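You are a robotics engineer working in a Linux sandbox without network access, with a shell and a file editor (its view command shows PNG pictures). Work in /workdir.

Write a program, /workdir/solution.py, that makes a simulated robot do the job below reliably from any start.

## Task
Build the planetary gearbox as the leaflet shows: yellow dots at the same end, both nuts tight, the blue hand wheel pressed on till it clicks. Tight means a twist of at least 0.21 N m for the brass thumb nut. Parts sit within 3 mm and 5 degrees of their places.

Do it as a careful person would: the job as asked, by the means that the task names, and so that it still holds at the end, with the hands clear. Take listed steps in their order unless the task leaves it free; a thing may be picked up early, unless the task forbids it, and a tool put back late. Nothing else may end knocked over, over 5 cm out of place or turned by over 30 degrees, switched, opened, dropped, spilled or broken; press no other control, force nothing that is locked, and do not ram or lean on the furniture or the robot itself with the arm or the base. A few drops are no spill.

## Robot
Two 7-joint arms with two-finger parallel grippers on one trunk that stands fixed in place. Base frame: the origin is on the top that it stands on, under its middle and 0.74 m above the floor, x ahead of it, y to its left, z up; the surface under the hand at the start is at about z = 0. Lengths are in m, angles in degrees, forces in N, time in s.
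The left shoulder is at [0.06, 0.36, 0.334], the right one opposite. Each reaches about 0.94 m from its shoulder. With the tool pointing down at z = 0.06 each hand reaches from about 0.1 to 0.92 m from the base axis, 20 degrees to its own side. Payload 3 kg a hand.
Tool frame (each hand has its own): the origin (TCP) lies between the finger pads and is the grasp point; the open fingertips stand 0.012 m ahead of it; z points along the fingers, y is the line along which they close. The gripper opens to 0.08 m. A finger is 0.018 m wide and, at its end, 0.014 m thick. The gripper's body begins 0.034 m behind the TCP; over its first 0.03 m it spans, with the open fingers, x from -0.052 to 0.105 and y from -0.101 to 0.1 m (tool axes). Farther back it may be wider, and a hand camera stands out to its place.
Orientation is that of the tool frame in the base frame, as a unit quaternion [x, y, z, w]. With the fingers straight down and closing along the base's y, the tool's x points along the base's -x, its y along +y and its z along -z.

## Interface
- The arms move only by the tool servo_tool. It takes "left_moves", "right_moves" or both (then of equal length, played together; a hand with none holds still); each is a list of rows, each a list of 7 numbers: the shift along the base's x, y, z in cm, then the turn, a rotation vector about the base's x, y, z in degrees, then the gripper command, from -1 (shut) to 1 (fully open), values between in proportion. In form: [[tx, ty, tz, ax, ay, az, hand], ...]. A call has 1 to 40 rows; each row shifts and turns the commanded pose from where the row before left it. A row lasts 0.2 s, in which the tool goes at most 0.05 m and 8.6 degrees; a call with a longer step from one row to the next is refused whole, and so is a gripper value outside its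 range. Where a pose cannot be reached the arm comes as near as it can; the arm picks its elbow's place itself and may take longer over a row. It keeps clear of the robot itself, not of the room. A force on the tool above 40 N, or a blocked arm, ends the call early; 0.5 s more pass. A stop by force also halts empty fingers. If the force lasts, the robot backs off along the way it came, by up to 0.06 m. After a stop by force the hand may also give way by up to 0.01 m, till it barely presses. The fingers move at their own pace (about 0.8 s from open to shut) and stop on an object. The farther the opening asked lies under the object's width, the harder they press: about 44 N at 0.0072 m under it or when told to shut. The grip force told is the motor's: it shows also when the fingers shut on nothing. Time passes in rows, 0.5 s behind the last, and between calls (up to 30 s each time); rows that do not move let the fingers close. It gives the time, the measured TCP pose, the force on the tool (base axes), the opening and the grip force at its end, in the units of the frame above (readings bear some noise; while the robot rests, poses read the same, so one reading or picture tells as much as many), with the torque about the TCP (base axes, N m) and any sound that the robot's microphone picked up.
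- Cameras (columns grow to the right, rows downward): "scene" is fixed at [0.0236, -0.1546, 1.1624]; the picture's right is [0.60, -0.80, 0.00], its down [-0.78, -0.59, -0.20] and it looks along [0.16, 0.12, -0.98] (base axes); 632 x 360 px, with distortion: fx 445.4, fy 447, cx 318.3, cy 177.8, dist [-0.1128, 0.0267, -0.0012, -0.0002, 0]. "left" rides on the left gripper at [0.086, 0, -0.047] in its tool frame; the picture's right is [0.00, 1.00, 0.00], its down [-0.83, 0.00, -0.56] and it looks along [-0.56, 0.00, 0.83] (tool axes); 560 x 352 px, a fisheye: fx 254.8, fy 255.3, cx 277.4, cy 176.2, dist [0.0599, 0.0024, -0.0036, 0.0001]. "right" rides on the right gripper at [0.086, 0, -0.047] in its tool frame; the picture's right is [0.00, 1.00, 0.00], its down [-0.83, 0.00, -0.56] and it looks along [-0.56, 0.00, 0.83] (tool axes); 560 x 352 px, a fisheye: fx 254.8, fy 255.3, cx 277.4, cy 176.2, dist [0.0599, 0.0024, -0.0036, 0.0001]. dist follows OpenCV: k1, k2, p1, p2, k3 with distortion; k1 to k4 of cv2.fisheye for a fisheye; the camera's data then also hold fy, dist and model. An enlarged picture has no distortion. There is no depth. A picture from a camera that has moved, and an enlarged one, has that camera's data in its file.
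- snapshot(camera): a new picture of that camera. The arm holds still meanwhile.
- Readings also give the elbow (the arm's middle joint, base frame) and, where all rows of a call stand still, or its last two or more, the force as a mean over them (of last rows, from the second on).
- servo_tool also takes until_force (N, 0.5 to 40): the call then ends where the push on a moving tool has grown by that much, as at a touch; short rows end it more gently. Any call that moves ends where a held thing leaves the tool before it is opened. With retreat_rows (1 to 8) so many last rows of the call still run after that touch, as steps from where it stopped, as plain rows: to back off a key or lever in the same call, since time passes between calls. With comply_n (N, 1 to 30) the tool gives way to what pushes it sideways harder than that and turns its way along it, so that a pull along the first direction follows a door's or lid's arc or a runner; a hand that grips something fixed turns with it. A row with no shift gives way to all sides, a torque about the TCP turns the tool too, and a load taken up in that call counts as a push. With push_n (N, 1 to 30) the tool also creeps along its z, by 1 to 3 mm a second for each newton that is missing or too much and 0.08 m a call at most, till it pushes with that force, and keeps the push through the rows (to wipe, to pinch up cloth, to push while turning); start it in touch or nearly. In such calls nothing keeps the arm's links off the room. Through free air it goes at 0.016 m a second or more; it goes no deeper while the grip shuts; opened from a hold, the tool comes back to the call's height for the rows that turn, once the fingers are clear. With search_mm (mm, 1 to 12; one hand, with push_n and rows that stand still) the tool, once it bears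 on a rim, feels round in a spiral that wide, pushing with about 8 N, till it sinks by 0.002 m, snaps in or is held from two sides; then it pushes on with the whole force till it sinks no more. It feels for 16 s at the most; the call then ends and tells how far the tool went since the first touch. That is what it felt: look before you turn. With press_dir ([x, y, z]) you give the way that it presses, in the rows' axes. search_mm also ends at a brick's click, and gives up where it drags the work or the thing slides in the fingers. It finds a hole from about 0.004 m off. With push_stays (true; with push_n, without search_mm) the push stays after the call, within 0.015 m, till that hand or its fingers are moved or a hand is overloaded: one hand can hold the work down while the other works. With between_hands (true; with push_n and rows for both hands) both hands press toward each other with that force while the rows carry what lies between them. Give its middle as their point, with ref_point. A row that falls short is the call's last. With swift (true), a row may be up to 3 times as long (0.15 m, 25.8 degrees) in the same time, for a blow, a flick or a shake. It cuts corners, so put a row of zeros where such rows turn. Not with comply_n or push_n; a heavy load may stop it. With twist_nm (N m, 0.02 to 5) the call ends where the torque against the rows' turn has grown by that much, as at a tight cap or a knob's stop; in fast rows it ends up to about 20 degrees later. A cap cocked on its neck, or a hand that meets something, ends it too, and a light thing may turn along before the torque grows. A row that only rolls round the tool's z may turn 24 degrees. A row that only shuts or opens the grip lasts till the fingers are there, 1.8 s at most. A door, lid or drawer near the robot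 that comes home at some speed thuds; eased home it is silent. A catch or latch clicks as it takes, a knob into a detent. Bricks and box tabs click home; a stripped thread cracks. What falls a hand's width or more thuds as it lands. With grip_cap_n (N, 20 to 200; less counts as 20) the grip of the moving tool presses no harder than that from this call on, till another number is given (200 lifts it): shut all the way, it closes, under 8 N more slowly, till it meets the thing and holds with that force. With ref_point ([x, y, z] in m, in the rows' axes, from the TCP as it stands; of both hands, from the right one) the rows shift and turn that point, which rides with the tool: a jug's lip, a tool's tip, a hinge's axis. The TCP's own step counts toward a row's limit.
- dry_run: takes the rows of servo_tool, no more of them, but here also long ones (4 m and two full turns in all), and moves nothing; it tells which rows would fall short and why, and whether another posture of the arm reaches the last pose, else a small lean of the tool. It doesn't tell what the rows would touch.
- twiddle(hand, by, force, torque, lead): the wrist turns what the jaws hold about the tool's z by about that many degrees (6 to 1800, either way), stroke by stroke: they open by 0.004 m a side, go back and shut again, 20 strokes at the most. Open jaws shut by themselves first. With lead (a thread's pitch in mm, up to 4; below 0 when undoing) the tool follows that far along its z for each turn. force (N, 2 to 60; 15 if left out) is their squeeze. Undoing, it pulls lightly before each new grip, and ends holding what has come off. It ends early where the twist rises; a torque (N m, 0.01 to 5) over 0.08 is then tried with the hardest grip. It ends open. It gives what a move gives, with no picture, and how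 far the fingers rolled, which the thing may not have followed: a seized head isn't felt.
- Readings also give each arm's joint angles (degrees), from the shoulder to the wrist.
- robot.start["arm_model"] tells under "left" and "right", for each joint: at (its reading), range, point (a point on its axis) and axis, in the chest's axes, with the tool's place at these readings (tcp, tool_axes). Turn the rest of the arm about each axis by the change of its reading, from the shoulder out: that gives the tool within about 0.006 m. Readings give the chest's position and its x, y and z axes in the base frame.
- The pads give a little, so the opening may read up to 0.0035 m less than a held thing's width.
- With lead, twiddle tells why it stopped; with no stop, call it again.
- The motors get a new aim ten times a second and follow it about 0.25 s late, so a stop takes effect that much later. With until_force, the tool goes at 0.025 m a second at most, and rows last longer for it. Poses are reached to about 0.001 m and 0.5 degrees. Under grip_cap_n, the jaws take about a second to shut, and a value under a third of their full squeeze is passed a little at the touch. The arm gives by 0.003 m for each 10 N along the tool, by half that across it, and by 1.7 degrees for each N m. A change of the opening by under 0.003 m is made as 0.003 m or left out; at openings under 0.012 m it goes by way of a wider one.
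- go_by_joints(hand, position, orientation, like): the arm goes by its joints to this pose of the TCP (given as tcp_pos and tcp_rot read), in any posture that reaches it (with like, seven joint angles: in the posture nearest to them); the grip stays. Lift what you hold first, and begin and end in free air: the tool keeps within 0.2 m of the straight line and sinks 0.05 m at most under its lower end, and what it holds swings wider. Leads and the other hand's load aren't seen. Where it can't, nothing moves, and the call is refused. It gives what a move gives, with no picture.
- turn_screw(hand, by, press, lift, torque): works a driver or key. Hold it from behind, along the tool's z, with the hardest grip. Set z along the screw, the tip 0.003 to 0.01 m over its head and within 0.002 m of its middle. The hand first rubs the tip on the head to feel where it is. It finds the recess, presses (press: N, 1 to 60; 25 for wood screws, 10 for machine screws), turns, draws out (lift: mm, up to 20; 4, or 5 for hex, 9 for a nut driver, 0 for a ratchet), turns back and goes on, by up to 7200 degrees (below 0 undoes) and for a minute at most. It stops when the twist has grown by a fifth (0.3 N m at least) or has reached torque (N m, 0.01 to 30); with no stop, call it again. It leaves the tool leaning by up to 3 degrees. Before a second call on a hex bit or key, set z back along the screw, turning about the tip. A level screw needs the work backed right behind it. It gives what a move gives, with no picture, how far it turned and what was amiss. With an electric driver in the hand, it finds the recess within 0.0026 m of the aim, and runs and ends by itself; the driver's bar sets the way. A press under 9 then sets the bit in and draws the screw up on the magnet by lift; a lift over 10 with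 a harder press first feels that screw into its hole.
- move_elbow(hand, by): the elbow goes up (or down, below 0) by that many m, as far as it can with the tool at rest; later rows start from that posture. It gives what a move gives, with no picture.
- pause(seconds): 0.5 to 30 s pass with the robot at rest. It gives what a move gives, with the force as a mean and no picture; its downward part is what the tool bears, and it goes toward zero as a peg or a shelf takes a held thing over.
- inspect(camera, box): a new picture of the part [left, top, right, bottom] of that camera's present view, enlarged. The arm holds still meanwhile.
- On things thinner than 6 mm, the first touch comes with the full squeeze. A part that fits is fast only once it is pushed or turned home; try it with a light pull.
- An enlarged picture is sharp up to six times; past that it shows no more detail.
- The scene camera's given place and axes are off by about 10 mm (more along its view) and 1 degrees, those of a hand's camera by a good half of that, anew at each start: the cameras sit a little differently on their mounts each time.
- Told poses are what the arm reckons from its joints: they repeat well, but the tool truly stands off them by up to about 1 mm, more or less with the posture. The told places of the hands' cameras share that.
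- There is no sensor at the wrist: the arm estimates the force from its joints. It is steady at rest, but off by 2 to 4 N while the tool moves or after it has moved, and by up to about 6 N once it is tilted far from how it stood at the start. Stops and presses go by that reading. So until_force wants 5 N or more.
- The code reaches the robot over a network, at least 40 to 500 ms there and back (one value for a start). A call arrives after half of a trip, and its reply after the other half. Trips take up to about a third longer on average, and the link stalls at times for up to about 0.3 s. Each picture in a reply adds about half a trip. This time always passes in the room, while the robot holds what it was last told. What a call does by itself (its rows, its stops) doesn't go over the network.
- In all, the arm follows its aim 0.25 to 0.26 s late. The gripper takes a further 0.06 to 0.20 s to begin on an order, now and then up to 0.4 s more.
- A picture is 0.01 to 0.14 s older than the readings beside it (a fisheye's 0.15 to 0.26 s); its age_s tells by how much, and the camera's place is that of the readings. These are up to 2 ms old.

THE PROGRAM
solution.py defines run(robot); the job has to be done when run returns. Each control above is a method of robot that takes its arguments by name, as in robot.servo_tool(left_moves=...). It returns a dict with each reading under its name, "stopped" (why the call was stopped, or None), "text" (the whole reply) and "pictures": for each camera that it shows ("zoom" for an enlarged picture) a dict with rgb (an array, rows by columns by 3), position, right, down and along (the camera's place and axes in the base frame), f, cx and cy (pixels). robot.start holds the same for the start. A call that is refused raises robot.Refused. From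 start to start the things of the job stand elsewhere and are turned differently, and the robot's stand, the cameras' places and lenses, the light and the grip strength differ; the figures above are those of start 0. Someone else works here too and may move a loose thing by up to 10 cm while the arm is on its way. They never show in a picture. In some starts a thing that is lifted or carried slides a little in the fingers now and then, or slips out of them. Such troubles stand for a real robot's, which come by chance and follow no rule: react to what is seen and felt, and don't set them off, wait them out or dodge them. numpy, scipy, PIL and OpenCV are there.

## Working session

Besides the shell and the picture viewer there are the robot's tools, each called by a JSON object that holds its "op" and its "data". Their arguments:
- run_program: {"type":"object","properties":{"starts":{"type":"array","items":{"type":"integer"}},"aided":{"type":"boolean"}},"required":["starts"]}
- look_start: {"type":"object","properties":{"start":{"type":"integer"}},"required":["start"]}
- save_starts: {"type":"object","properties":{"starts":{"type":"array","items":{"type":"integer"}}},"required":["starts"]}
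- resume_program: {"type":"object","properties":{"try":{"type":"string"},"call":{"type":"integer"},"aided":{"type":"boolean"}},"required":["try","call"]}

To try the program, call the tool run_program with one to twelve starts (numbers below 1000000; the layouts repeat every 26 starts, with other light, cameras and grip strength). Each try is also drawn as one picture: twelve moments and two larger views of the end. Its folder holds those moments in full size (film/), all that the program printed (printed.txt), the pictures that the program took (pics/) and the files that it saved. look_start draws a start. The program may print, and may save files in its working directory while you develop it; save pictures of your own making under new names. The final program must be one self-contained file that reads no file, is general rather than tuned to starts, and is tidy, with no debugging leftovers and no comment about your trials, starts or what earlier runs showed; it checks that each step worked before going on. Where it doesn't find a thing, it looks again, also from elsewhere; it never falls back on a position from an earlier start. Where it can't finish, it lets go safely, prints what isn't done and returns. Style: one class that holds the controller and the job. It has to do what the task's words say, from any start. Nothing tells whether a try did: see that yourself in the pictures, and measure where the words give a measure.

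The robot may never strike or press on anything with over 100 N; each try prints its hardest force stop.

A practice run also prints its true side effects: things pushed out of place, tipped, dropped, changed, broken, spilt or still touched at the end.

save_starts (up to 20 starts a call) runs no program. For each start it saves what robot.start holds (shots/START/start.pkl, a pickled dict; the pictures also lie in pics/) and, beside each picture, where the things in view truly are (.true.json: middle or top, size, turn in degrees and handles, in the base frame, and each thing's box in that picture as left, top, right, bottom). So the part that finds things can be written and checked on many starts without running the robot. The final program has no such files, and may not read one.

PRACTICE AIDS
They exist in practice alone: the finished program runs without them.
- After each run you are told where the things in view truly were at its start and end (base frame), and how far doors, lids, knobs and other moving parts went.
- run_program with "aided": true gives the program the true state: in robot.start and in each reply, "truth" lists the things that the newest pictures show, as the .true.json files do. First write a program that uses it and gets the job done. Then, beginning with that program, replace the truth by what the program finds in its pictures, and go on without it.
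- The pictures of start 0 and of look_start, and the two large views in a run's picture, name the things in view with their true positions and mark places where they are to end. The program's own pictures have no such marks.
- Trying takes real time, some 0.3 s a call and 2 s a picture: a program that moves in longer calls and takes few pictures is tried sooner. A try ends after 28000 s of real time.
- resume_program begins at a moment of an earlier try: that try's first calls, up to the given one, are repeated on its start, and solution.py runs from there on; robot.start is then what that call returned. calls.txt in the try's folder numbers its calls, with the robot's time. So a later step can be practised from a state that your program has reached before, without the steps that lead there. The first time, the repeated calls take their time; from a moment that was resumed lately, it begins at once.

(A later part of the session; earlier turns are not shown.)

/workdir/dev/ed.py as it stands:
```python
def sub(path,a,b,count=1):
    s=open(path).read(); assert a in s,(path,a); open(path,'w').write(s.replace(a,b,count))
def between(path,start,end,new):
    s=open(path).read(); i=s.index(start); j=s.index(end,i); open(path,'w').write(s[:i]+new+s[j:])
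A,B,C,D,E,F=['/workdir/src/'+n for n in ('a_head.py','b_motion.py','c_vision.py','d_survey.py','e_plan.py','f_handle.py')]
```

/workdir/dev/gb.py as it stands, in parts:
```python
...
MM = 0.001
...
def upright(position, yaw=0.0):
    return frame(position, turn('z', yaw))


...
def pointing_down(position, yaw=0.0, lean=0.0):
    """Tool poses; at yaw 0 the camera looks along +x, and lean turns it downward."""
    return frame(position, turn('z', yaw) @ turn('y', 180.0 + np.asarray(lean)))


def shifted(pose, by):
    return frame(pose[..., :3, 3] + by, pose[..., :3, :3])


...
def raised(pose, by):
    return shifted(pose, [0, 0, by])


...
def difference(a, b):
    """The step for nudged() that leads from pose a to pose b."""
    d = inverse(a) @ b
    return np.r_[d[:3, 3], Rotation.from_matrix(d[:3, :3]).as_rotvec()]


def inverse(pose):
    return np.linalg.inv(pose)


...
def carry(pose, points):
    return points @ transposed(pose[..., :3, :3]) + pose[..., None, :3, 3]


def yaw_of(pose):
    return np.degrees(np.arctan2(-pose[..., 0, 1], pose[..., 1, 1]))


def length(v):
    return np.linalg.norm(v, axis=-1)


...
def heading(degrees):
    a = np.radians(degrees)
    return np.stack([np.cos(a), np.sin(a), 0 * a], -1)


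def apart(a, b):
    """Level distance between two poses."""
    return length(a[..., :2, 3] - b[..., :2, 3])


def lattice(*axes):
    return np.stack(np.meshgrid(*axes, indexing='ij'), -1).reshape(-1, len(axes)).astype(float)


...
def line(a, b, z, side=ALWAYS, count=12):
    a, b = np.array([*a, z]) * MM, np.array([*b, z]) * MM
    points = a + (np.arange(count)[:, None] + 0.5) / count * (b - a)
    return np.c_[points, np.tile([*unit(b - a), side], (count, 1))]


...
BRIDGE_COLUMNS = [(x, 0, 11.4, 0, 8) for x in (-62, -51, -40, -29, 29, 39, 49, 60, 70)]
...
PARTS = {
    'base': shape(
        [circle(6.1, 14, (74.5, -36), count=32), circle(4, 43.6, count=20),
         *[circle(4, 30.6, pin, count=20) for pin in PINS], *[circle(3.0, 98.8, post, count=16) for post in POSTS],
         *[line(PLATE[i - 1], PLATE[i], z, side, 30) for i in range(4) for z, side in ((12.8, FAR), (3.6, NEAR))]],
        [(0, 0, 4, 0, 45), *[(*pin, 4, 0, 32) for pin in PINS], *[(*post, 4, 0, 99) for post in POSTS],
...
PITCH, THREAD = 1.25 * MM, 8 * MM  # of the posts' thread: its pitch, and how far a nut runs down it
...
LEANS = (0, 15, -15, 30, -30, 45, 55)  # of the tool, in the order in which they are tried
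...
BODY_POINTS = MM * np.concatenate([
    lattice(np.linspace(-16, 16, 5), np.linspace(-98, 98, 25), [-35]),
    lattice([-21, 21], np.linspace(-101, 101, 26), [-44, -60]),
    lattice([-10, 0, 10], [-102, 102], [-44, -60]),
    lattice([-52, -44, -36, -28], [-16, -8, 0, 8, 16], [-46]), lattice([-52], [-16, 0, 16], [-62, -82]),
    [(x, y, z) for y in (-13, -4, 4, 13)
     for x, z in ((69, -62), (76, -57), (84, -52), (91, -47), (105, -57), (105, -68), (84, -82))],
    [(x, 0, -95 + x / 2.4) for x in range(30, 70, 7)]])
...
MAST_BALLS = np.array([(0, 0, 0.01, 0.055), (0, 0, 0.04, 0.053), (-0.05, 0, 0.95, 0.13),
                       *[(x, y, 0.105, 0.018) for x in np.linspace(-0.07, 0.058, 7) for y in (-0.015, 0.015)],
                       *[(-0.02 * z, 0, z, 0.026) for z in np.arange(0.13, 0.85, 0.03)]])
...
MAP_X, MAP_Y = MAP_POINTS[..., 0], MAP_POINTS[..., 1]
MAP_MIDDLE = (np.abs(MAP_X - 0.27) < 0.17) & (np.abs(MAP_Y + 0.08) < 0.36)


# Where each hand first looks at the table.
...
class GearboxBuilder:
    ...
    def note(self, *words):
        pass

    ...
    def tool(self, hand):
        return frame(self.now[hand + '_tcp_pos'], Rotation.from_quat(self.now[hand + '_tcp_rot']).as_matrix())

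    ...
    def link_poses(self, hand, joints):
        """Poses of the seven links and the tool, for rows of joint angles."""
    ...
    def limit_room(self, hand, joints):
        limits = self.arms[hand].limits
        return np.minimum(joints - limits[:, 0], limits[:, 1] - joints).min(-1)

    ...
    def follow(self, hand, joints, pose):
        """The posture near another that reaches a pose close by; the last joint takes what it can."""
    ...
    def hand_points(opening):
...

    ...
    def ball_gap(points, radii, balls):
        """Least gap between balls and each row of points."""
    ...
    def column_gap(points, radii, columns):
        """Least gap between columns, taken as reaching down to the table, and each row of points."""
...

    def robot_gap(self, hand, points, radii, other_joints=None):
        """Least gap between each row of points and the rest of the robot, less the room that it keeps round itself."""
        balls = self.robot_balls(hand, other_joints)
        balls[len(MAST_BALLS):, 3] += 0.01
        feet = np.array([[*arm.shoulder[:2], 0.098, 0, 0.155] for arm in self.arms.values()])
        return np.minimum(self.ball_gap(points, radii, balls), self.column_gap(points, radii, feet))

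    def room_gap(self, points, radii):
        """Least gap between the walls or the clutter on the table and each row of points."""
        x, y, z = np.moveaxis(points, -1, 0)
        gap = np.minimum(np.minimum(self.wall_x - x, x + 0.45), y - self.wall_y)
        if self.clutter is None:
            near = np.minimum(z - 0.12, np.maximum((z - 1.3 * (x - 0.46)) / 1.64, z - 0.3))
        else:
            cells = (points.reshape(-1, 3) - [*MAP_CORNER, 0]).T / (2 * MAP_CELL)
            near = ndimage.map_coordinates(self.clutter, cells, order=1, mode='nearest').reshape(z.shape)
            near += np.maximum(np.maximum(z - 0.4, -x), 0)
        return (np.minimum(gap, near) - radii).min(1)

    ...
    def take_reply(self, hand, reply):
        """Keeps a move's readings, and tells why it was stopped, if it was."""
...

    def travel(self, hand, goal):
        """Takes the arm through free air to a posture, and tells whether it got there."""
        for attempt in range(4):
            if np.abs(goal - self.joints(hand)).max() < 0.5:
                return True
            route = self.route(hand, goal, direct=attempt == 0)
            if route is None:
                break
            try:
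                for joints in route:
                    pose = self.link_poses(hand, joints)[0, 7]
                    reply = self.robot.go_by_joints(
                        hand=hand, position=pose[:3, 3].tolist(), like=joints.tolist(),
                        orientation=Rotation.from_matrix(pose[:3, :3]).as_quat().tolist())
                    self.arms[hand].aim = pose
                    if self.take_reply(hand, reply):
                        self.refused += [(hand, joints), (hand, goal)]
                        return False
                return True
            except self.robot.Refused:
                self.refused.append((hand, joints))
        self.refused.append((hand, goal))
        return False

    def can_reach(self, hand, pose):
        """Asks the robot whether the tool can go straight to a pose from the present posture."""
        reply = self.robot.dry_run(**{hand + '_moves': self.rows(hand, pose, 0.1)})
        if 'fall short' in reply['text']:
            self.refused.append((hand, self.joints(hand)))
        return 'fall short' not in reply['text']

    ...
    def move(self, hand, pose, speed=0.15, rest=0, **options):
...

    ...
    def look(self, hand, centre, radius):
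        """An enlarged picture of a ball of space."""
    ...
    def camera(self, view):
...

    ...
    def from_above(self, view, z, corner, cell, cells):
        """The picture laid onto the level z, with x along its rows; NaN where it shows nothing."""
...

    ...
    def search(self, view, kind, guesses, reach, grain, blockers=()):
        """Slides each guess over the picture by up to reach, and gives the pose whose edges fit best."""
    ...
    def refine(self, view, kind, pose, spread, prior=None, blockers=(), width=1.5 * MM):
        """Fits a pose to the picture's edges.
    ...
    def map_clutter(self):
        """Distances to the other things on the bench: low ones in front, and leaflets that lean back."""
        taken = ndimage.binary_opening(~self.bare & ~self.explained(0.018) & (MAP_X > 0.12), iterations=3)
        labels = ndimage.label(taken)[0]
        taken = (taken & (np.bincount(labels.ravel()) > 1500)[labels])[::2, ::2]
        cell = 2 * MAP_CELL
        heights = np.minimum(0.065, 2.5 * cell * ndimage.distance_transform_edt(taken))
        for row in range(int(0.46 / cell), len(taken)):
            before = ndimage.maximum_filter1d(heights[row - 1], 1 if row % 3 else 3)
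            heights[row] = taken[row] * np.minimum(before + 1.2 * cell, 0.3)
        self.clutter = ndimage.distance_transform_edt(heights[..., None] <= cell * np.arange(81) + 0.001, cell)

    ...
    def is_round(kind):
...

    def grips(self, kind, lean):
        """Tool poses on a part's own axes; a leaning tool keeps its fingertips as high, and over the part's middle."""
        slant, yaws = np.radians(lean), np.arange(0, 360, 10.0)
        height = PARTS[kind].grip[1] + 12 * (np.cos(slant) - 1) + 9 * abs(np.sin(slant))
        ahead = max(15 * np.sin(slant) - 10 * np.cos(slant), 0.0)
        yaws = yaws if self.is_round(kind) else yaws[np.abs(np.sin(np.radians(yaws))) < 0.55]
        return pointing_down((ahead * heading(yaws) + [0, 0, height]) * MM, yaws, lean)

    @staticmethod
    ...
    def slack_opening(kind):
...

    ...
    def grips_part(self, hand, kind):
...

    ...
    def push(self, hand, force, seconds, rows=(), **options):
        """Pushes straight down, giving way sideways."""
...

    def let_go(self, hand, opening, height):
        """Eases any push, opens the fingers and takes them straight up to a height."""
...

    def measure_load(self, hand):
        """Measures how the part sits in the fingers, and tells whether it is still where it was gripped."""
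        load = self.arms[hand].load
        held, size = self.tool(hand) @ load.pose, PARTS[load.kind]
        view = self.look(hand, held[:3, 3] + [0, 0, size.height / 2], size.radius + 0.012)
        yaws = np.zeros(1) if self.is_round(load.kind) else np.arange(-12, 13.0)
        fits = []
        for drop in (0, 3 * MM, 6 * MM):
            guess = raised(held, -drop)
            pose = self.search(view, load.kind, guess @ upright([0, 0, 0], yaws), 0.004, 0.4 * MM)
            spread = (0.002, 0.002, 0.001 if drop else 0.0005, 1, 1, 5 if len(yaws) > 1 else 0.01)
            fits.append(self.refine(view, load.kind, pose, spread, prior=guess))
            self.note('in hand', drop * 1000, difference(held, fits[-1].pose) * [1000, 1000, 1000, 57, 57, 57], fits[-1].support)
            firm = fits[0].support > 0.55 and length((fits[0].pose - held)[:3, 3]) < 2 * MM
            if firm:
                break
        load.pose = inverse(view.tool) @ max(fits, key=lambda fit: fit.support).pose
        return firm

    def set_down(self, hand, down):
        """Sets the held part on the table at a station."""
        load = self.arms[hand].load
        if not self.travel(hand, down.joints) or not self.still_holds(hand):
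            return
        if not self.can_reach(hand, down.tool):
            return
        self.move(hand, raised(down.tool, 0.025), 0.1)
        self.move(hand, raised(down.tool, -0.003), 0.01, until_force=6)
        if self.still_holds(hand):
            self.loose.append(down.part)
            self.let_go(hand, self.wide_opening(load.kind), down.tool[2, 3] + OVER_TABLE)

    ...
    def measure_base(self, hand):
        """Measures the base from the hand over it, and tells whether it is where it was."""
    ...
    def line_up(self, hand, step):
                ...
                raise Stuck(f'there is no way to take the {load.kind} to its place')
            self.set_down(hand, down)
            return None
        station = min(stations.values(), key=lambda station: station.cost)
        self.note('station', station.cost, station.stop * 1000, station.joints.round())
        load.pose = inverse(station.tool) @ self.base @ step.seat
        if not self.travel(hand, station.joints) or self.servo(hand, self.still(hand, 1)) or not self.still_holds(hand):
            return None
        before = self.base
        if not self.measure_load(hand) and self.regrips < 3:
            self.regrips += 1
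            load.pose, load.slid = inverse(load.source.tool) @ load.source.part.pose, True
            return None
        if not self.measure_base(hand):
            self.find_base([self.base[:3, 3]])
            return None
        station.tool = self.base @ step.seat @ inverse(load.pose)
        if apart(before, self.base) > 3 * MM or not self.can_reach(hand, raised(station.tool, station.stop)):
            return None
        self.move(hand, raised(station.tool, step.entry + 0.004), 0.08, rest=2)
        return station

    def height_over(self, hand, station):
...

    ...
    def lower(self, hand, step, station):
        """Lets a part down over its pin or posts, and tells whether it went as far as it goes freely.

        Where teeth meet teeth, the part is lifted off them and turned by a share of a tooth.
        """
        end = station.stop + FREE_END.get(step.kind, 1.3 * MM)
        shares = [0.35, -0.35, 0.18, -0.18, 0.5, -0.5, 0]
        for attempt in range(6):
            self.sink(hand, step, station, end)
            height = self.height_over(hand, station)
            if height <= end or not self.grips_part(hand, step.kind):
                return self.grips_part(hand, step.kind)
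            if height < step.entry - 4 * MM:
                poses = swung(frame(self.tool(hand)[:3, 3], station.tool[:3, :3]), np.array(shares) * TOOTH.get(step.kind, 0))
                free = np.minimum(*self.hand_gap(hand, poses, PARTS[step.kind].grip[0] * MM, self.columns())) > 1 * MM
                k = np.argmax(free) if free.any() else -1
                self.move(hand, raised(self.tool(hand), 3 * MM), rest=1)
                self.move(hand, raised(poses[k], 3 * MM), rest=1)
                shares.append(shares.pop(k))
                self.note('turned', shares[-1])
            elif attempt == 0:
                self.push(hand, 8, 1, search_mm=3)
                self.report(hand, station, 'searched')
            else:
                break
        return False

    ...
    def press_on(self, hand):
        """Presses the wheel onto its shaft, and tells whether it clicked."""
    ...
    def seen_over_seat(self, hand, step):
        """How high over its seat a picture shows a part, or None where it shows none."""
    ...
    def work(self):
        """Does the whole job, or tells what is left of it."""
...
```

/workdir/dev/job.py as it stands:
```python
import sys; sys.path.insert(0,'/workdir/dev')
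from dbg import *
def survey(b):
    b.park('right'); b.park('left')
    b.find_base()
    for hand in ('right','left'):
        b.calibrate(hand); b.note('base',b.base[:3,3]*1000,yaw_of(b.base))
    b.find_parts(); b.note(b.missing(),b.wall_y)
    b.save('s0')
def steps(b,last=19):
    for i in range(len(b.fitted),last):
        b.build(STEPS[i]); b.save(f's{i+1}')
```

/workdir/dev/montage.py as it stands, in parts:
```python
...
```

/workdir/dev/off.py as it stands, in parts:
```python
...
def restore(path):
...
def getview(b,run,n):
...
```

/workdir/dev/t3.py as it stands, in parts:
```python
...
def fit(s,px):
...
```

View /tmp/a.png

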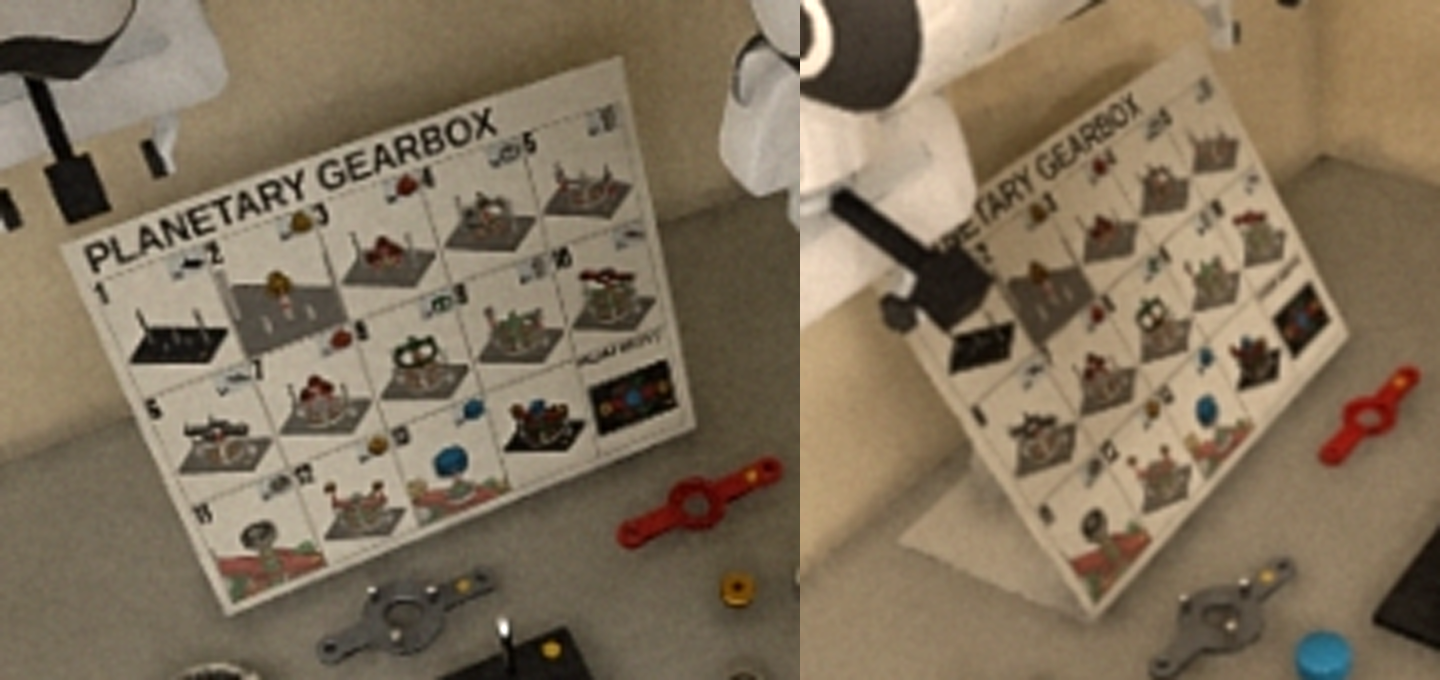

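```bash
cd /workdir; python3 - <<'E'
s=open('dev/t3.py').read().split("fit(15")[0]
open('dev/t3.py','w').write(s+"fit(15,dict(TL=(185.2,60.4),TR=(324.7,13.9),BR=(343.7,106.7),BL=(226.7,153.7)))\nfit(6,dict(TR=(289,51),BR=(327,123.5),BL=(263,193.7)))\n")
E
cd dev; OMP_NUM_THREADS=1 python3 t3.py; cat > t4.py <<'E'
from off import *
import os
for r in sorted(glob.glob('/workdir/runs/043_start*'))+sorted(glob.glob('/workdir/runs/039_start*')):
    b=restore(r+'/s0.pkl'); H=(b.clutter<=0).sum(2)*5.0
    cols=np.flatnonzero(H[int(.6/.005)]>60); ys=cols*.005-1; ys=ys[(ys<.3)&(ys>b.wall_y+.05)]
    foot=[ (np.argmax(H[92:,int((y+1)/.005)]>0)+92)*5 for y in ys[3:-3:8]]
    print(r[-12:],b.wall_y,ys.min().round(3),ys.max().round(3),foot)
E
OMP_NUM_THREADS=1 python3 t4.py
```

```text
15 [ 511. -217.  431.  308.] 30.4 -0.0 [ 0.1 -0.   0.  -0.  -0.  -0.1 -0.1  0.1]
6 [532. -13. 418. 297.] 31.2 2.9 [-0.  0. -0. -0.  0.  0.]
/043_start15 -0.725 -0.4 0.04 [np.int64(490), np.int64(490), np.int64(490), np.int64(490), np.int64(495), np.int64(490), np.int64(490), np.int64(490), np.int64(490), np.int64(490), np.int64(490)]
/043_start17 -0.6225 -0.315 0.125 [np.int64(520), np.int64(520), np.int64(520), np.int64(520), np.int64(520), np.int64(520), np.int64(520), np.int64(520), np.int64(520), np.int64(520), np.int64(525)]
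/043_start18 -0.8200000000000001 -0.515 0.295 [np.int64(525), np.int64(520), np.int64(520), np.int64(520), np.int64(520), np.int64(520), np.int64(520), np.int64(520), np.int64(520), np.int64(520), np.int64(520)]
/043_start20 -0.6225 -0.33 0.125 [np.int64(535), np.int64(520), np.int64(520), np.int64(520), np.int64(520), np.int64(520), np.int64(520), np.int64(520), np.int64(520), np.int64(520), np.int64(520)]
/043_start23 -0.8225 -0.51 0.295 [np.int64(525), np.int64(520), np.int64(520), np.int64(520), np.int64(520), np.int64(520), np.int64(520), np.int64(520), np.int64(520), np.int64(525), np.int64(525)]
/043_start25 -0.6225 -0.275 0.165 [np.int64(520), np.int64(520), np.int64(520), np.int64(520), np.int64(520), np.int64(520), np.int64(520), np.int64(520), np.int64(520), np.int64(520), np.int64(520)]
s/043_start3 -0.6225 -0.28 0.165 [np.int64(515), np.int64(505), np.int64(505), np.int64(505), np.int64(505), np.int64(505), np.int64(505), np.int64(505), np.int64(505), np.int64(510), np.int64(510)]
s/043_start4 -0.6225 -0.32 0.125 [np.int64(530), np.int64(520), np.int64(520), np.int64(520), np.int64(520), np.int64(520), np.int64(520), np.int64(520), np.int64(520), np.int64(515), np.int64(520)]
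s/043_start8 -0.825 -0.45 0.295 [np.int64(490), np.int64(490), np.int64(490), np.int64(495), np.int64(495), np.int64(500), np.int64(500), np.int64(500), np.int64(500), np.int64(505), np.int64(500)]
s/039_start1 -0.6225 -0.325 0.115 [np.int64(520), np.int64(515), np.int64(520), np.int64(515), np.int64(515), np.int64(515), np.int64(515), np.int64(515), np.int64(510), np.int64(510), np.int64(510)]
s/039_start4 -0.6225 -0.315 0.125 [np.int64(525), np.int64(520), np.int64(520), np.int64(525), np.int64(525), np.int64(520), np.int64(525), np.int64(520), np.int64(525), np.int64(520), np.int64(520)]
s/039_start5 -0.725 -0.43 0.005 [np.int64(495), np.int64(490), np.int64(490), np.int64(490), np.int64(490), np.int64(490), np.int64(485), np.int64(485), np.int64(485), np.int64(485), np.int64(485)]
s/039_start6 -0.5225 -0.26 0.21 [np.int64(535), np.int64(510), np.int64(515), np.int64(510), np.int64(510), np.int64(510), np.int64(510), np.int64(505), np.int64(505), np.int64(500), np.int64(495), np.int64(495)]
s/039_start7 -0.5225 -0.23 0.21 [np.int64(520), np.int64(520), np.int64(520), np.int64(520), np.int64(520), np.int64(520), np.int64(520), np.int64(520), np.int64(520), np.int64(520), np.int64(520)]
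s/039_start9 -0.5249999999999999 -0.21 0.23 [np.int64(520), np.int64(520), np.int64(520), np.int64(520), np.int64(520), np.int64(520), np.int64(520), np.int64(520), np.int64(520), np.int64(520), np.int64(520)]
```

```bash
cd /workdir; grep -h SOUND runs/043_start*/log.txt runs/039_start*/log.txt | sed 's/.*SOUND//' | sort | uniq -c
python3 - <<'E'
import sys; sys.path.insert(0,'dev')
from ed import *
sub(A,'''    lattice(np.linspace(-16, 16, 5), np.linspace(-98, 98, 25), [-35]),''','''    lattice(np.linspace(-16, 16, 6), np.linspace(-98, 98, 32), [-35]),''')
sub(A,'''    lattice([-52, -44, -36, -28], [-16, -8, 0, 8, 16], [-46]), lattice([-52], [-16, 0, 16], [-62, -82]),
    [(x, y, z) for y in (-13, -4, 4, 13)
     for x, z in ((69, -62), (76, -57), (84, -52), (91, -47), (105, -57), (105, -68), (84, -82))],''',
'''    lattice(np.linspace(-52, -28, 5), np.linspace(-16, 16, 6), [-46]), lattice([-52], [-16, 0, 16], [-62, -82]),
    [(x, y, z) for y in np.linspace(-13, 13, 5)
     for x, z in ((69, -62), (74, -58), (80, -55), (85, -51), (91, -47), (98, -52), (105, -57), (105, -68), (84, -82))],''')
sub(B,"(z - 1.3 * (x - 0.46)) / 1.64","(z - LEAFLET_SLOPE * (x - 0.485)) / 2")
sub(D,"np.minimum(before + 1.2 * cell, 0.3)","np.minimum(before + LEAFLET_SLOPE * cell, 0.28)")
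sub(A,'''MAP_MIDDLE = (np.abs(MAP_X - 0.27) < 0.17) & (np.abs(MAP_Y + 0.08) < 0.36)

''','''MAP_MIDDLE = (np.abs(MAP_X - 0.27) < 0.17) & (np.abs(MAP_Y + 0.08) < 0.36)
LEAFLET_SLOPE = np.tan(np.radians(60))
''')
sub(B,'''        balls[len(MAST_BALLS):, 3] += 0.01
        feet = np.array([[*arm.shoulder[:2], 0.098, 0, 0.155] for arm in self.arms.values()])
        return np.minimum(self.ball_gap(points, radii, balls), self.column_gap(points, radii, feet))
''','''        balls[len(MAST_BALLS):, 3] += 0.01
        return np.minimum(self.ball_gap(points, radii, balls), self.foot_gap(points, radii))
''')
sub(B,'''    def robot_gap(self''','''    def foot_gap(self, points, radii):
        """Least gap between each row of points and the room that the robot keeps round the feet of its arms."""
        return self.column_gap(points, radii, np.array([[*arm.shoulder[:2], 0.098, 0, 0.155] for arm in self.arms.values()]))

    def robot_gap(self''')
between(B,"    def travel(self","    def can_reach",'''    def go_by_route(self, hand, goal):
        """Takes the arm by its joints to a posture, and tells whether it got there."""
        for attempt in range(3):
            route = self.route(hand, goal, direct=attempt == 0)
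            if route is None:
                break
            try:
                for joints in route:
                    pose = self.link_poses(hand, joints)[0, 7]
                    reply = self.robot.go_by_joints(
                        hand=hand, position=pose[:3, 3].tolist(), like=joints.tolist(),
                        orientation=Rotation.from_matrix(pose[:3, :3]).as_quat().tolist())
                    self.arms[hand].aim = pose
                    if self.take_reply(hand, reply):
                        self.refused.append((hand, joints))
                        return False
                return True
            except self.robot.Refused:
                self.refused.append((hand, joints))
        return False

    def travel(self, hand, goal):
        """Takes the arm through free air to a posture, and tells whether it got there.

        Close to the foot of an arm, the last of the way goes straight down.
        """
        if np.abs(goal - self.joints(hand)).max() < 0.5:
            return True
        pose, points = self.link_poses(hand, goal)[0, 7], self.hand_points(0.08)
        above, rise = goal, 0.0
        while self.foot_gap(carry(raised(pose, rise)[None], points), 0)[0] < 0.012:
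            rise += 0.02
            above = self.follow(hand, above, raised(pose, rise))
        there = self.limit_room(hand, above) > 1 and self.go_by_route(hand, above)
        if there and rise:
            there = self.can_reach(hand, pose) and not self.move(hand, pose, 0.1, rest=1)
        if not there:
            self.refused.append((hand, goal))
        return there

''')
between(F,"    def measure_load(self","    def set_down",'''    def measure_load(self, hand):
        """Measures how the part sits in the fingers, and tells whether it is still about where it was gripped."""
        load = self.arms[hand].load
        held, size = self.tool(hand) @ load.pose, PARTS[load.kind]
        view = self.look(hand, held[:3, 3] + [0, 0, size.height / 2], size.radius + 0.012)
        yaws = np.zeros(1) if self.is_round(load.kind) else np.arange(-12, 13.0)
        fits = []
        for drop in (0, 1.5 * MM, 3 * MM, 6 * MM):
            guess = raised(held, -drop)
            pose = self.search(view, load.kind, guess @ upright([0, 0, 0], yaws), 0.004, 0.4 * MM)
            spread = (0.002, 0.002, 0.001 if drop else 0.0005, 1, 1, 5 if len(yaws) > 1 else 0.01)
            fits.append(self.refine(view, load.kind, pose, spread, prior=guess))
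            self.note('in hand', drop * 1000, difference(held, fits[-1].pose) * [1000, 1000, 1000, 57, 57, 57], fits[-1].support)
            if fits[0].support > 0.55 and apart(fits[0].pose, held) < 1.1 * MM:
                break
        best = max(fits, key=lambda fit: fit.support - 0.04 * min(apart(fit.pose, held) / MM, 2) ** 2)
        load.pose = inverse(view.tool) @ best.pose
        return best.support > 0.55 and length((best.pose - held)[:3, 3]) < 2 * MM

''')
sub(F,'''        self.move(hand, raised(station.tool, step.entry + 0.004), 0.08, rest=2)
        return station
''','''        hover = self.tool(hand)[2, 3]
        if self.move(hand, raised(station.tool, step.entry + 0.004), 0.08, rest=2) and self.grips_part(hand, load.kind):
            self.refused.append((hand, station.joints))
            self.rise(hand, hover)
            return None
        return station
''')
sub(F,'''        Where teeth meet teeth, the part is lifted off them and turned by a share of a tooth.
''','''        Where teeth meet teeth, the part is lifted off them and turned by a share of a tooth. A round part that
        stays on top of its pin feels for it; a bridge, which would tip, is lifted and set down a little aside.
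''')
sub(F,'''            elif attempt == 0:
                self.push(hand, 8, 1, search_mm=3)
''','''            elif not self.is_round(step.kind):
                aside = shifted(station.tool, bool(attempt) * 0.8 * MM * heading(90 * attempt))
                self.move(hand, raised(aside, step.entry + 3 * MM), rest=2)
                self.note('aside', attempt)
            elif attempt == 0:
                self.push(hand, 8, 1, search_mm=3)
''')
between(F,"        for attempt in range(4):\n            home = self.lower","            before = self.base\n            self.measure_base(hand)\n            station.tool = self.base @ inverse",'''        for attempt in range(4):
            home = self.lower(hand, step, station)
            height, held = self.height_over(hand, station), self.grips_part(hand, step.kind)
            on_top, askew = height > step.entry - 4 * MM, height > 4 * MM and not self.is_round(step.kind)
            if held and not home and not attempt and (on_top or askew):
                self.arms[hand].load.slid = not on_top
                self.rise(hand, clear)
                return False
            if home and step.kind == 'hand wheel':
                home = self.press_on(hand)
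            self.let_go(hand, self.slack_opening(step.kind), clear)
            seen = self.seen_over_seat(hand, step)
            if seen is None and (home or not held):
                self.last_seen = [self.base[:3, 3]]
                return home
            if seen is not None and seen < 4 * MM + THREAD * (step.kind == 'thumb nut') and (home or step.kind != 'hand wheel'):
                return True
''')
E
bash src/build.sh; cat dev/plantest.py; cat src/build.sh
```

```text
      9  heard snap
import sys; sys.path.insert(0,'/workdir/dev')
from off import *
def layout(s):
    return restore(sorted(glob.glob(f'/workdir/runs/0{"27" if s==0 else "[34][0-9]"}_start{s}/s0.pkl'))[-1])
def simulate(b):
    out=[]; t=time.time(); b.wall_x=np.clip(MAP_X[b.bare.sum(1)>20,0].max(initial=0)+.012,.7,.73)
    for p in list(b.loose):
        if apart(p.pose,b.base)<.25 and b.hemmed_in(p):
            step=next(s for s in STEPS[::-1] if s.kind==p.kind); b.known_seats={}; pl=b.plan([p],step); out.append(f'HEM:{p.kind}{(p.pose[:2,3]*1000).round()}:{pl and round(pl.cost)}')
            if pl:
                b.forget(p); b.arms[pl.hand].load=SimpleNamespace(kind=step.kind,pose=inverse(pl.grip)); d=b.resting_place(pl.hand,step); b.arms[pl.hand].load=None
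                out.append(f'->{d and (d.part.pose[:2,3]*1000).round()}'); b.loose.append(d.part if d else p)
    out.append(f'[{time.time()-t:.0f}s]')
    for step in STEPS[len(b.fitted):]:
        parts=sorted((p for p in b.loose if p.kind==step.kind),key=lambda p:apart(p.pose,b.base)); t=time.time()
        b.known_seats={}; pl=b.plan(parts,step)
        if pl is None: out.append(f'NONE:{step.kind}{[(p.pose[:2,3]*1000).round().tolist() for p in parts]}'); b.forget(parts[0])
        else:
            lean=np.degrees(np.arccos(-pl.grip[2,2])); b.forget(pl.part); tag=f'{pl.hand[0]}{pl.cost:.0f}'+(f'/{lean:.0f}' if lean>1 else '')
            if pl.detour:
                b.arms[pl.hand].load=SimpleNamespace(kind=step.kind,pose=inverse(pl.grip)); d=b.resting_place(pl.hand,step); b.arms[pl.hand].load=None
                tag+='D' if d else f'D-FAIL:{step.kind}'
            out.append(tag+(f'[{time.time()-t:.0f}s]' if time.time()-t>15 else ''))
        if step.kind=='thumb nut':
            try: st=b.screwing_station(step); out.append(f'(screw {st.hand[0]}{np.degrees(np.arccos(-st.tool[2,2])):.0f} room {st.room})')
            except RuntimeError: out.append('NOSCREW')
        b.fitted.append((step.kind,step.seat))
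    return out
if __name__=='__main__':
    for s in map(int,sys.argv[1:]): print(s,*simulate(layout(s)),flush=True)
#!/bin/bash
cd /workdir; cat src/[a-z]_*.py > dev/gb.py
```

```bash
cd /workdir; export OMP_NUM_THREADS=1 OPENBLAS_NUM_THREADS=1; (timeout 560 python3 dev/plantest.py 0 1 2 3 4 5 6 7 8 9 10 11 12 > /tmp/p1.txt 2>&1 &) ; timeout 560 python3 dev/plantest.py 13 14 15 16 17 18 19 20 21 22 23 24 25 > /tmp/p2.txt 2>&1; sleep 5; cat /tmp/p1.txt /tmp/p2.txt | cut -c1-330
```

```text
Traceback (most recent call last):
  File "/workdir/dev/plantest.py", line 30, in <module>
    for s in map(int,sys.argv[1:]): print(s,*simulate(layout(s)),flush=True)
                                                      ~~~~~~^^^
  File "/workdir/dev/plantest.py", line 4, in layout
    return restore(sorted(glob.glob(f'/workdir/runs/0{"27" if s==0 else "[34][0-9]"}_start{s}/s0.pkl'))[-1])
                   ~~~~~~~~~~~~~~~~~~~~~~~~~~~~~~~~~~~~~~~~~~~~~~~~~~~~~~~~~~~~~~~~~~~~~~~~~~~~~~~~~~~~^^^^
IndexError: list index out of range
13 [4s] l4 l1 l3 l3/15 l1 l4 l5 l7/15 r3/15 r2 r4/15 r3 l3 l4/15 l2 l2 l1 (screw l0 room 22) l5/15 (screw l0 room 22) l1
14 HEM:bearing bridge[ 437. -162.]:4 ->None [7s] l3 l2 r3 l5/15 l2/15 l4 l4 l3 r4 r4/15 r5/15 r3 l2 r5/15 NONE:bearing bridge[[437.0, -162.0]] l3 l2 (screw l0 room 22) l4/15 (screw l0 room 22) l1
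15 [5s] l4 l2 l2 l5/15 l1 r5/15 r12/55D r13/45D l3/15 r4/15 l3/15 r3/15 r12/45D l14/55D l6/15 l2 l2 (screw l0 room 22) r7/30 (screw l0 room 22) l1
16 [4s] l3 l2 r3 l3/15 l1 l3 l4 l3 r3 r2 r5/15 r3 r1 l3/15 l2 l1 l2 (screw l0 room 22) r12/45D (screw l0 room 22) l1
17 [4s] l4/15 l3 r3 r4 l1 l3 l4 l2 r4/15 r3 l13/55D r2 l2 l6/15 l2 l2 l1 (screw l0 room 22) r3/15 (screw l0 room 22) l1
18 [4s] l7/15 l3 l4/15 l6 l2 l4 l7/15 l5 l3 l4/15 l4/15 r8/30 r7/30 r14/45 r11D r10/30 r7/30 (screw l0 room 22) r10D (screw r45 room 13) l3
19 [3s] l2 l2 l2 l2 l1 l6/15 r5/15 l3 l4/15 l3/15 r5/15 r4/15 r7/30 l9/30 l3 l5/15 l2 (screw l0 room 22) r4 (screw l0 room 22) l1
20 [4s] l3 l3 r2 r4 l1 l3 l4 l2 l3/15 r2 r7/30 r3 l5/15 r11/55D r4 l5/15 r4/15 (screw l0 room 22) l9/30 (screw l0 room 22) l1
21 [4s] l4 l3/15 r4/15 l4/15 l1 l3 l4 l2 r3/15 r5/15 r7/30 r3/15 l4/15 l13/45D l2 l2 r4 (screw l0 room 22) l1 (screw l0 room 22) l1
22 [3s] r5/15 l3 l3 l4/15 l1 l3 l4 l2 l3/15 r3/15 r4/15 r3/15 r3 l4/15 l2 l2 l1 (screw l0 room 22) r4/15 (screw l0 room 22) l2
23 HEM:pin bridge[ 471. -200.]:None [5s] l4/15 l2 l2 l3 l1 l5/15 r5/15 NONE:pin bridge[[471.0, -200.0]] l3 l3/15 r7/30 r4/15 r7/30 r12/55D l5/15 r7/30 r7/30 (screw l0 room 22) r4/15 (screw l0 room 22) l1
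24 [4s] l3 l3 r4 r3 l1 l4 l5 l2 r3 r4 r5 r2 r4/15 l8/30 r3 l2 l1 (screw l0 room 22) l1 (screw l0 room 22) l1
25 [4s] l5/15 l3 l4/15 l3/15 l1 l4 l3 l2 r4/15 l3/15 r5/15 r3/15 l2 r11/45D l2 l2 l2 (screw l0 room 22) l2 (screw l0 room 22) l1
```

```bash
cd /workdir/dev; ls -d ../runs/*_start0/s0.pkl ../runs/*_start14/s0.pkl ../runs/*_start23/s0.pkl; cat > t4.py <<'E'
from off import *
ims=[]
for r in ['043_start15','043_start23','043_start3','043_start8','043_start17','039_start6']:
    b=restore('/workdir/runs/'+r+'/s0.pkl'); H=(b.clutter<=0).sum(2)*5.0
    yc=b.wall_y+.5
    foot=(np.argmax(H[92:,int((yc+1)/.005)]>0)+92)*5
    best=None
    for f in sorted(glob.glob(f'/workdir/runs/{r}/view0[0-3]*.pkl'))[:9]:
        v=getview(b,r,int(f[-7:-4])); im=b.from_above(v,0,(.44,yc-.1),.0005,(300,400)); n=np.isfinite(im[...,0]).mean()-length(b.camera(v)[:3,3]-[.5,yc,0])*.3
        if best is None or n>best[0]: best=(n,im,b.camera(v)[:3,3])
    im=np.ascontiguousarray(np.nan_to_num(best[1]*1.3).clip(0,255).astype(np.uint8)[...,::-1])
    for x in range(450,590,10): cv2.line(im,(0,(x-440)*2),(10,(x-440)*2),(0,255,255)); cv2.putText(im,str(x),(12,(x-440)*2+4),0,.35,(0,255,255))
    cv2.line(im,(60,(foot-440)*2),(400,(foot-440)*2),(0,0,255)); ims.append(im); print(r,foot,best[2])
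cv2.imwrite('/tmp/a.png',np.vstack([np.hstack(ims[:3]),np.hstack(ims[3:])]))
E
OMP_NUM_THREADS=1 python3 t4.py
```

```text
../runs/013_start0/s0.pkl
../runs/017_start0/s0.pkl
../runs/019_start0/s0.pkl
../runs/028_start0/s0.pkl
../runs/041_start14/s0.pkl
../runs/042_start23/s0.pkl
../runs/043_start23/s0.pkl
043_start15 495 [ 0.49 -0.22  0.37]
043_start23 520 [ 0.49 -0.21  0.38]
043_start3 510 [ 0.49 -0.22  0.37]
043_start8 495 [ 0.49 -0.22  0.37]
043_start17 520 [ 0.49 -0.22  0.36]
039_start6 505 [0.48 0.01 0.36]
```

View /tmp/a.png

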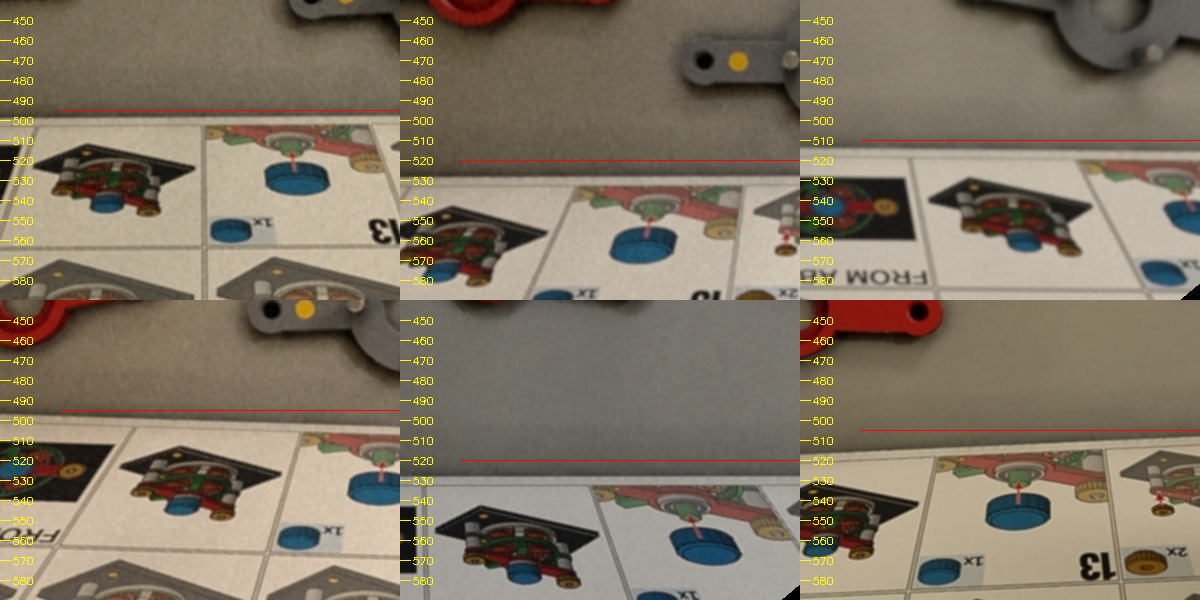

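```bash
cd /workdir; python3 - <<'E'
import sys; sys.path.insert(0,'dev')
from ed import *
sub(E,'''        yaws = yaws if self.is_round(kind) else yaws[np.abs(np.sin(np.radians(yaws))) < 0.55]
        return pointing_down((ahead * heading(yaws) + [0, 0, height]) * MM, yaws, lean)
''','''        poses = pointing_down((ahead * heading(yaws) + [0, 0, height]) * MM, yaws, lean)
        if self.is_round(kind):
            return poses
        fingers = carry(poses, self.hand_points(PARTS[kind].grip[0] * MM))
        return poses[self.column_gap(fingers, 0, np.array(BRIDGE_COLUMNS) * MM) > 1.5 * MM]
''')
sub(D,'''        self.clutter = ndimage.distance_transform_edt(heights[..., None] <= cell * np.arange(81) + 0.001, cell)''',
'''        heights[int(0.46 / cell):] -= 0.015
        self.clutter = ndimage.distance_transform_edt(heights[..., None] <= cell * np.arange(81) + 0.001, cell)''')
sub('dev/plantest.py','"27"','"28"')
E
bash src/build.sh; cd dev; cat > t3.py <<'E'
from off import *
b=restore('/workdir/runs/043_start23/s0.pkl')
for k in ('pin bridge','bearing bridge'):
    for l in LEANS: print(k,l,yaw_of(b.grips(k,l)).round()[:10])
print([ (x,round(float(b.room_gap(np.array([[[x,-.3,(x-.528)*1.73]]]),0)[0])*1000,1)) for x in (.54,.57,.6,.63,.66)])
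print([ (x,round(float(b.room_gap(np.array([[[x-.02*.866,-.3,(x-.528)*1.73+.01]]]),0)[0])*1000,1)) for x in (.54,.57,.6,.63,.66)])
E
export OMP_NUM_THREADS=1 OPENBLAS_NUM_THREADS=1; python3 t3.py; cd ..;  (timeout 560 python3 dev/plantest.py 0 1 2 3 4 5 6 7 8 9 10 11 12 > /tmp/p1.txt 2>&1 &) ; timeout 560 python3 dev/plantest.py 13 14 15 16 17 18 19 20 21 22 23 24 25 > /tmp/p2.txt 2>&1; sleep 15; cat /tmp/p1.txt /tmp/p2.txt | sed 's/(screw l0 room 22)//g' | cut -c1-230
```

```text
pin bridge 0 [ -0.  10.  20.  30.  40.  50. 130. 140. 150. 160.]
pin bridge 15 [ -0.  10.  20.  30.  40. 140. 150. 160. 170. 180.]
pin bridge -15 [ -0.  10.  20.  30.  40. 140. 150. 160. 170. 180.]
pin bridge 30 [ -0.  10.  20.  30.  40.  50. 130. 140. 150. 160.]
pin bridge -30 [ -0.  10.  20.  30.  40.  50. 130. 140. 150. 160.]
pin bridge 45 [ -0.  10.  20.  30.  40.  50. 130. 140. 150. 160.]
pin bridge 55 [  30.   40.   50.   60.  120.  130.  140.  150.  160. -160.]
bearing bridge 0 [ -0.  10.  20.  30.  40. 140. 150. 160. 170. 180.]
bearing bridge 15 [  -0.   10.   20.   30.  150.  160.  170.  180. -170. -160.]
bearing bridge -15 [  -0.   10.   20.   30.  150.  160.  170.  180. -170. -160.]
bearing bridge 30 [ -0.  10.  20.  30.  40. 140. 150. 160. 170. 180.]
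bearing bridge -30 [ -0.  10.  20.  30.  40. 140. 150. 160. 170. 180.]
bearing bridge 45 [ -0.  10.  20.  30.  40.  50. 130. 140. 150. 160.]
bearing bridge 55 [  30.   40.   50.  130.  140.  150.  160. -160. -150. -140.]
[(0.54, 0.0), (0.57, 0.0), (0.6, 0.0), (0.63, 0.0), (0.66, 0.0)]
[(0.54, 18.3), (0.57, 17.8), (0.6, 17.9), (0.63, 18.6), (0.66, 17.4)]
0 [4s] l3 l2 l2 l3 l1 r5/15 r9/30 l2 l3/15 r4 r7/15 r2 l7/30 r8/30 r5/15 l3 l2  r13/55D  l1
1 [5s] l3 l2 r3 l3/15 l1 l4 r4 l2 r3 r2 r3 r3/15 l2 l6/15 r3 l1 r3  l2  l1
2 [4s] r4 l2 r2 r4/15 l1 l3 l3 l3 r1 r3/15 r8/30 r1 r3/15 l5/15 r3 l2 l4/15  r5/15  l1
3 [3s] l5/15 l4/15 l4/15 r9D l2 l9/30 l4 l3 l5/15 l7/15 r10/15D r7/30 l9/30 l9/30 l3 l4 l8/30 (screw l30 room 8) l2 (screw l0 room 21) l2
4 [4s] r4/15 l2 l3 l3/15 l1 l3 l4 l2 l3/15 r2 r4 r2 l2 r1 r3 l2 l1  r13/55D  l1
5 [5s] l2 l2 l3 l2 l1 l3 l5/15 l2 l3 l2 r4/15 r3/15 l7/30 r12/55D l4 l2 l4/15  l9/30  l1
6 [4s] r2 r2 r2 r3 l1 l4 r4 l3 r2 r4/15 r9/30 r3/15 r4 l8/30 r3 l1 r3  r16/55D (screw r0 room 22) l3
7 [5s] r3 r2 r3 r3 l2 l5 l7/15 l3 r5/15 r7/30 r10/30 r2 l4 l4/15 r3 r3 l2 (screw r0 room 22) r4 (screw r0 room 13) l4
8 HEM:spacer sleeve[ 179. -329.]:12 ->[ 370. -120.] [7s] l2 l1 l3 l2 l1 l4 l3 l3 l4 l3/15 l3/15 r3/15 r5/15 r8/30 l10/30 r14/55D r5/15  l10/30  l1
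9 [6s] r4 r3 r2 r2 l2 r5 l4 l3 l3/15 r5/15 r5/15 r1 l3 l2 r3 l2 l2 (screw r0 room 22) r2 (screw r0 room 22) l3
10 [5s] r2 r2 r2 r4 l1 l4 r4 l2 r3 r5/15 r12/55D r2 l4/15 l4/15 r4 l2 l1 (screw r0 room 22) l4/15  l2
11 [4s] l2 l2 l3 l4/15 l1 l3 l3 l2 l3/15 l4/15 r4/15 r3/15 l2 r5/15 l3 l4/15 l1  r7/30  r3
12 [3s] l3 l2 l3 l3 l1 l3 l4 l2 l3/15 r6/15 r8/30 r3/15 l1 r4/15 l3 l3 l2  r3/15  l1
13 [4s] l4 l1 l3 l3/15 l1 l4 l4 l2 r3/15 r2 r4/15 r3 l2 l4/15 l2 l2 l1  l5/15  l1
14 [3s] l3 l2 r3 l5/15 l2/15 l4 l4 l2 r4 r4/15 r5/15 r3 l2 r5/15 r4 l3 l2  l4/15  l1
15 [5s] l4 l2 l2 l5/15 l1 r5/15 r12/55D l3 l3/15 r4/15 l3/15 r3/15 r12/45D l14/55D l5/15 l2 l2  r7/30  l1
16 [4s] l3 l2 r3 l3/15 l1 l3 l4 l2 r3 r2 r5/15 r3 r1 l3/15 l2 l1 l2  r12/45D  l1
17 [4s] l4/15 l3 r3 r4 l1 l3 l4 l2 r4/15 r3 l13/55D r2 l2 l6/15 l2 l2 l1  r3/15  l1
18 [4s] l7/15 l3 l4/15 l6 l2 l4 l7/15 l4 l3 l4/15 l4/15 r8/30 r7/30 r14/45 r10/15D r10/30 r7/30  r10D (screw r45 room 13) l3
19 [4s] l2 l2 l2 l2 l1 l6/15 r5/15 l2 l4/15 l3/15 r5/15 r5/15 r7/30 l9/30 l3 l5/15 l2  r4  l1
20 [5s] l3 l3 r2 r4 l1 l3 l4 l2 l3/15 r2 r7/30 r3 l5/15 r11/55D r4 l5/15 r4/15  l9/30  l1
21 [4s] l4 l3/15 r4/15 l4/15 l1 l3 l4 l2 r3/15 r5/15 r7/30 r3/15 l4/15 l13/45D l2 l2 r4  l1  l1
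22 [4s] r5/15 l3 l3 l4/15 l1 l3 l4 l2 l3/15 r3/15 r4/15 r3/15 r3 l5 l2 l2 l1  r4/15  l2
23 [5s] l4/15 l2 l2 l3 l1 l5/15 r5/15 l4 l3 l3/15 r7/30 r4/15 r7/30 r12/55D l5/15 r7/30 r7/30  r4/15  l1
24 [5s] l3 l3 r4 r3 l1 l4 l5 l2 r3 r4 r5 r2 r4/15 l8/30 r3 l2 l1  l1  l1
25 [4s] l5/15 l3 l4/15 l3/15 l1 l4 l3 l2 r4/15 l3/15 r5/15 r3/15 l2 r11/45D l2 l2 l2  l2  l1
```

```bash
cd /workdir; python3 - <<'E'
import sys; sys.path.insert(0,'dev')
from ed import *
sub(E,'''        fingers = carry(poses, self.hand_points(PARTS[kind].grip[0] * MM))
        return poses[self.column_gap(fingers, 0, np.array(BRIDGE_COLUMNS) * MM) > 1.5 * MM]
''','''        fingers = carry(poses, self.hand_points(PARTS[kind].grip[0] * MM))
        clear = self.column_gap(fingers, 0, np.array(BRIDGE_COLUMNS) * MM) > 1.5 * MM
        return poses[clear & (np.abs(np.sin(np.radians(yaws))) < (0.65 if lean else 0.77))]
''')
E
bash src/build.sh; export OMP_NUM_THREADS=1 OPENBLAS_NUM_THREADS=1; python3 dev/plantest.py 14 23 15 | sed 's/(screw l0 room 22)//g' | cut -c1-230
cat > solution.py <<'E'
import os; os.environ['OMP_NUM_THREADS']='1'; os.environ['OPENBLAS_NUM_THREADS']='1'
import sys; sys.path.insert(0,'/workdir/dev')
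from job import *
def run(robot):
    b=D(robot); b.limit=4500; b.work()
E
```

```text
14 [3s] l3 l2 r3 l5/15 l2/15 l4 l4 l2 r4 r4/15 r5/15 r3 l2 r5/15 r4 l3 l2  l4/15  l1
23 [5s] l4/15 l2 l2 l3 l1 l5/15 r5/15 l4 l3 l3/15 r7/30 r4/15 r7/30 r12/55D l5/15 r7/30 r7/30  r4/15  l1
15 [5s] l4 l2 l2 l5/15 l1 r5/15 r12/55D l3 l3/15 r4/15 l3/15 r3/15 r12/45D l14/55D l5/15 l2 l2  r7/30  l1
```

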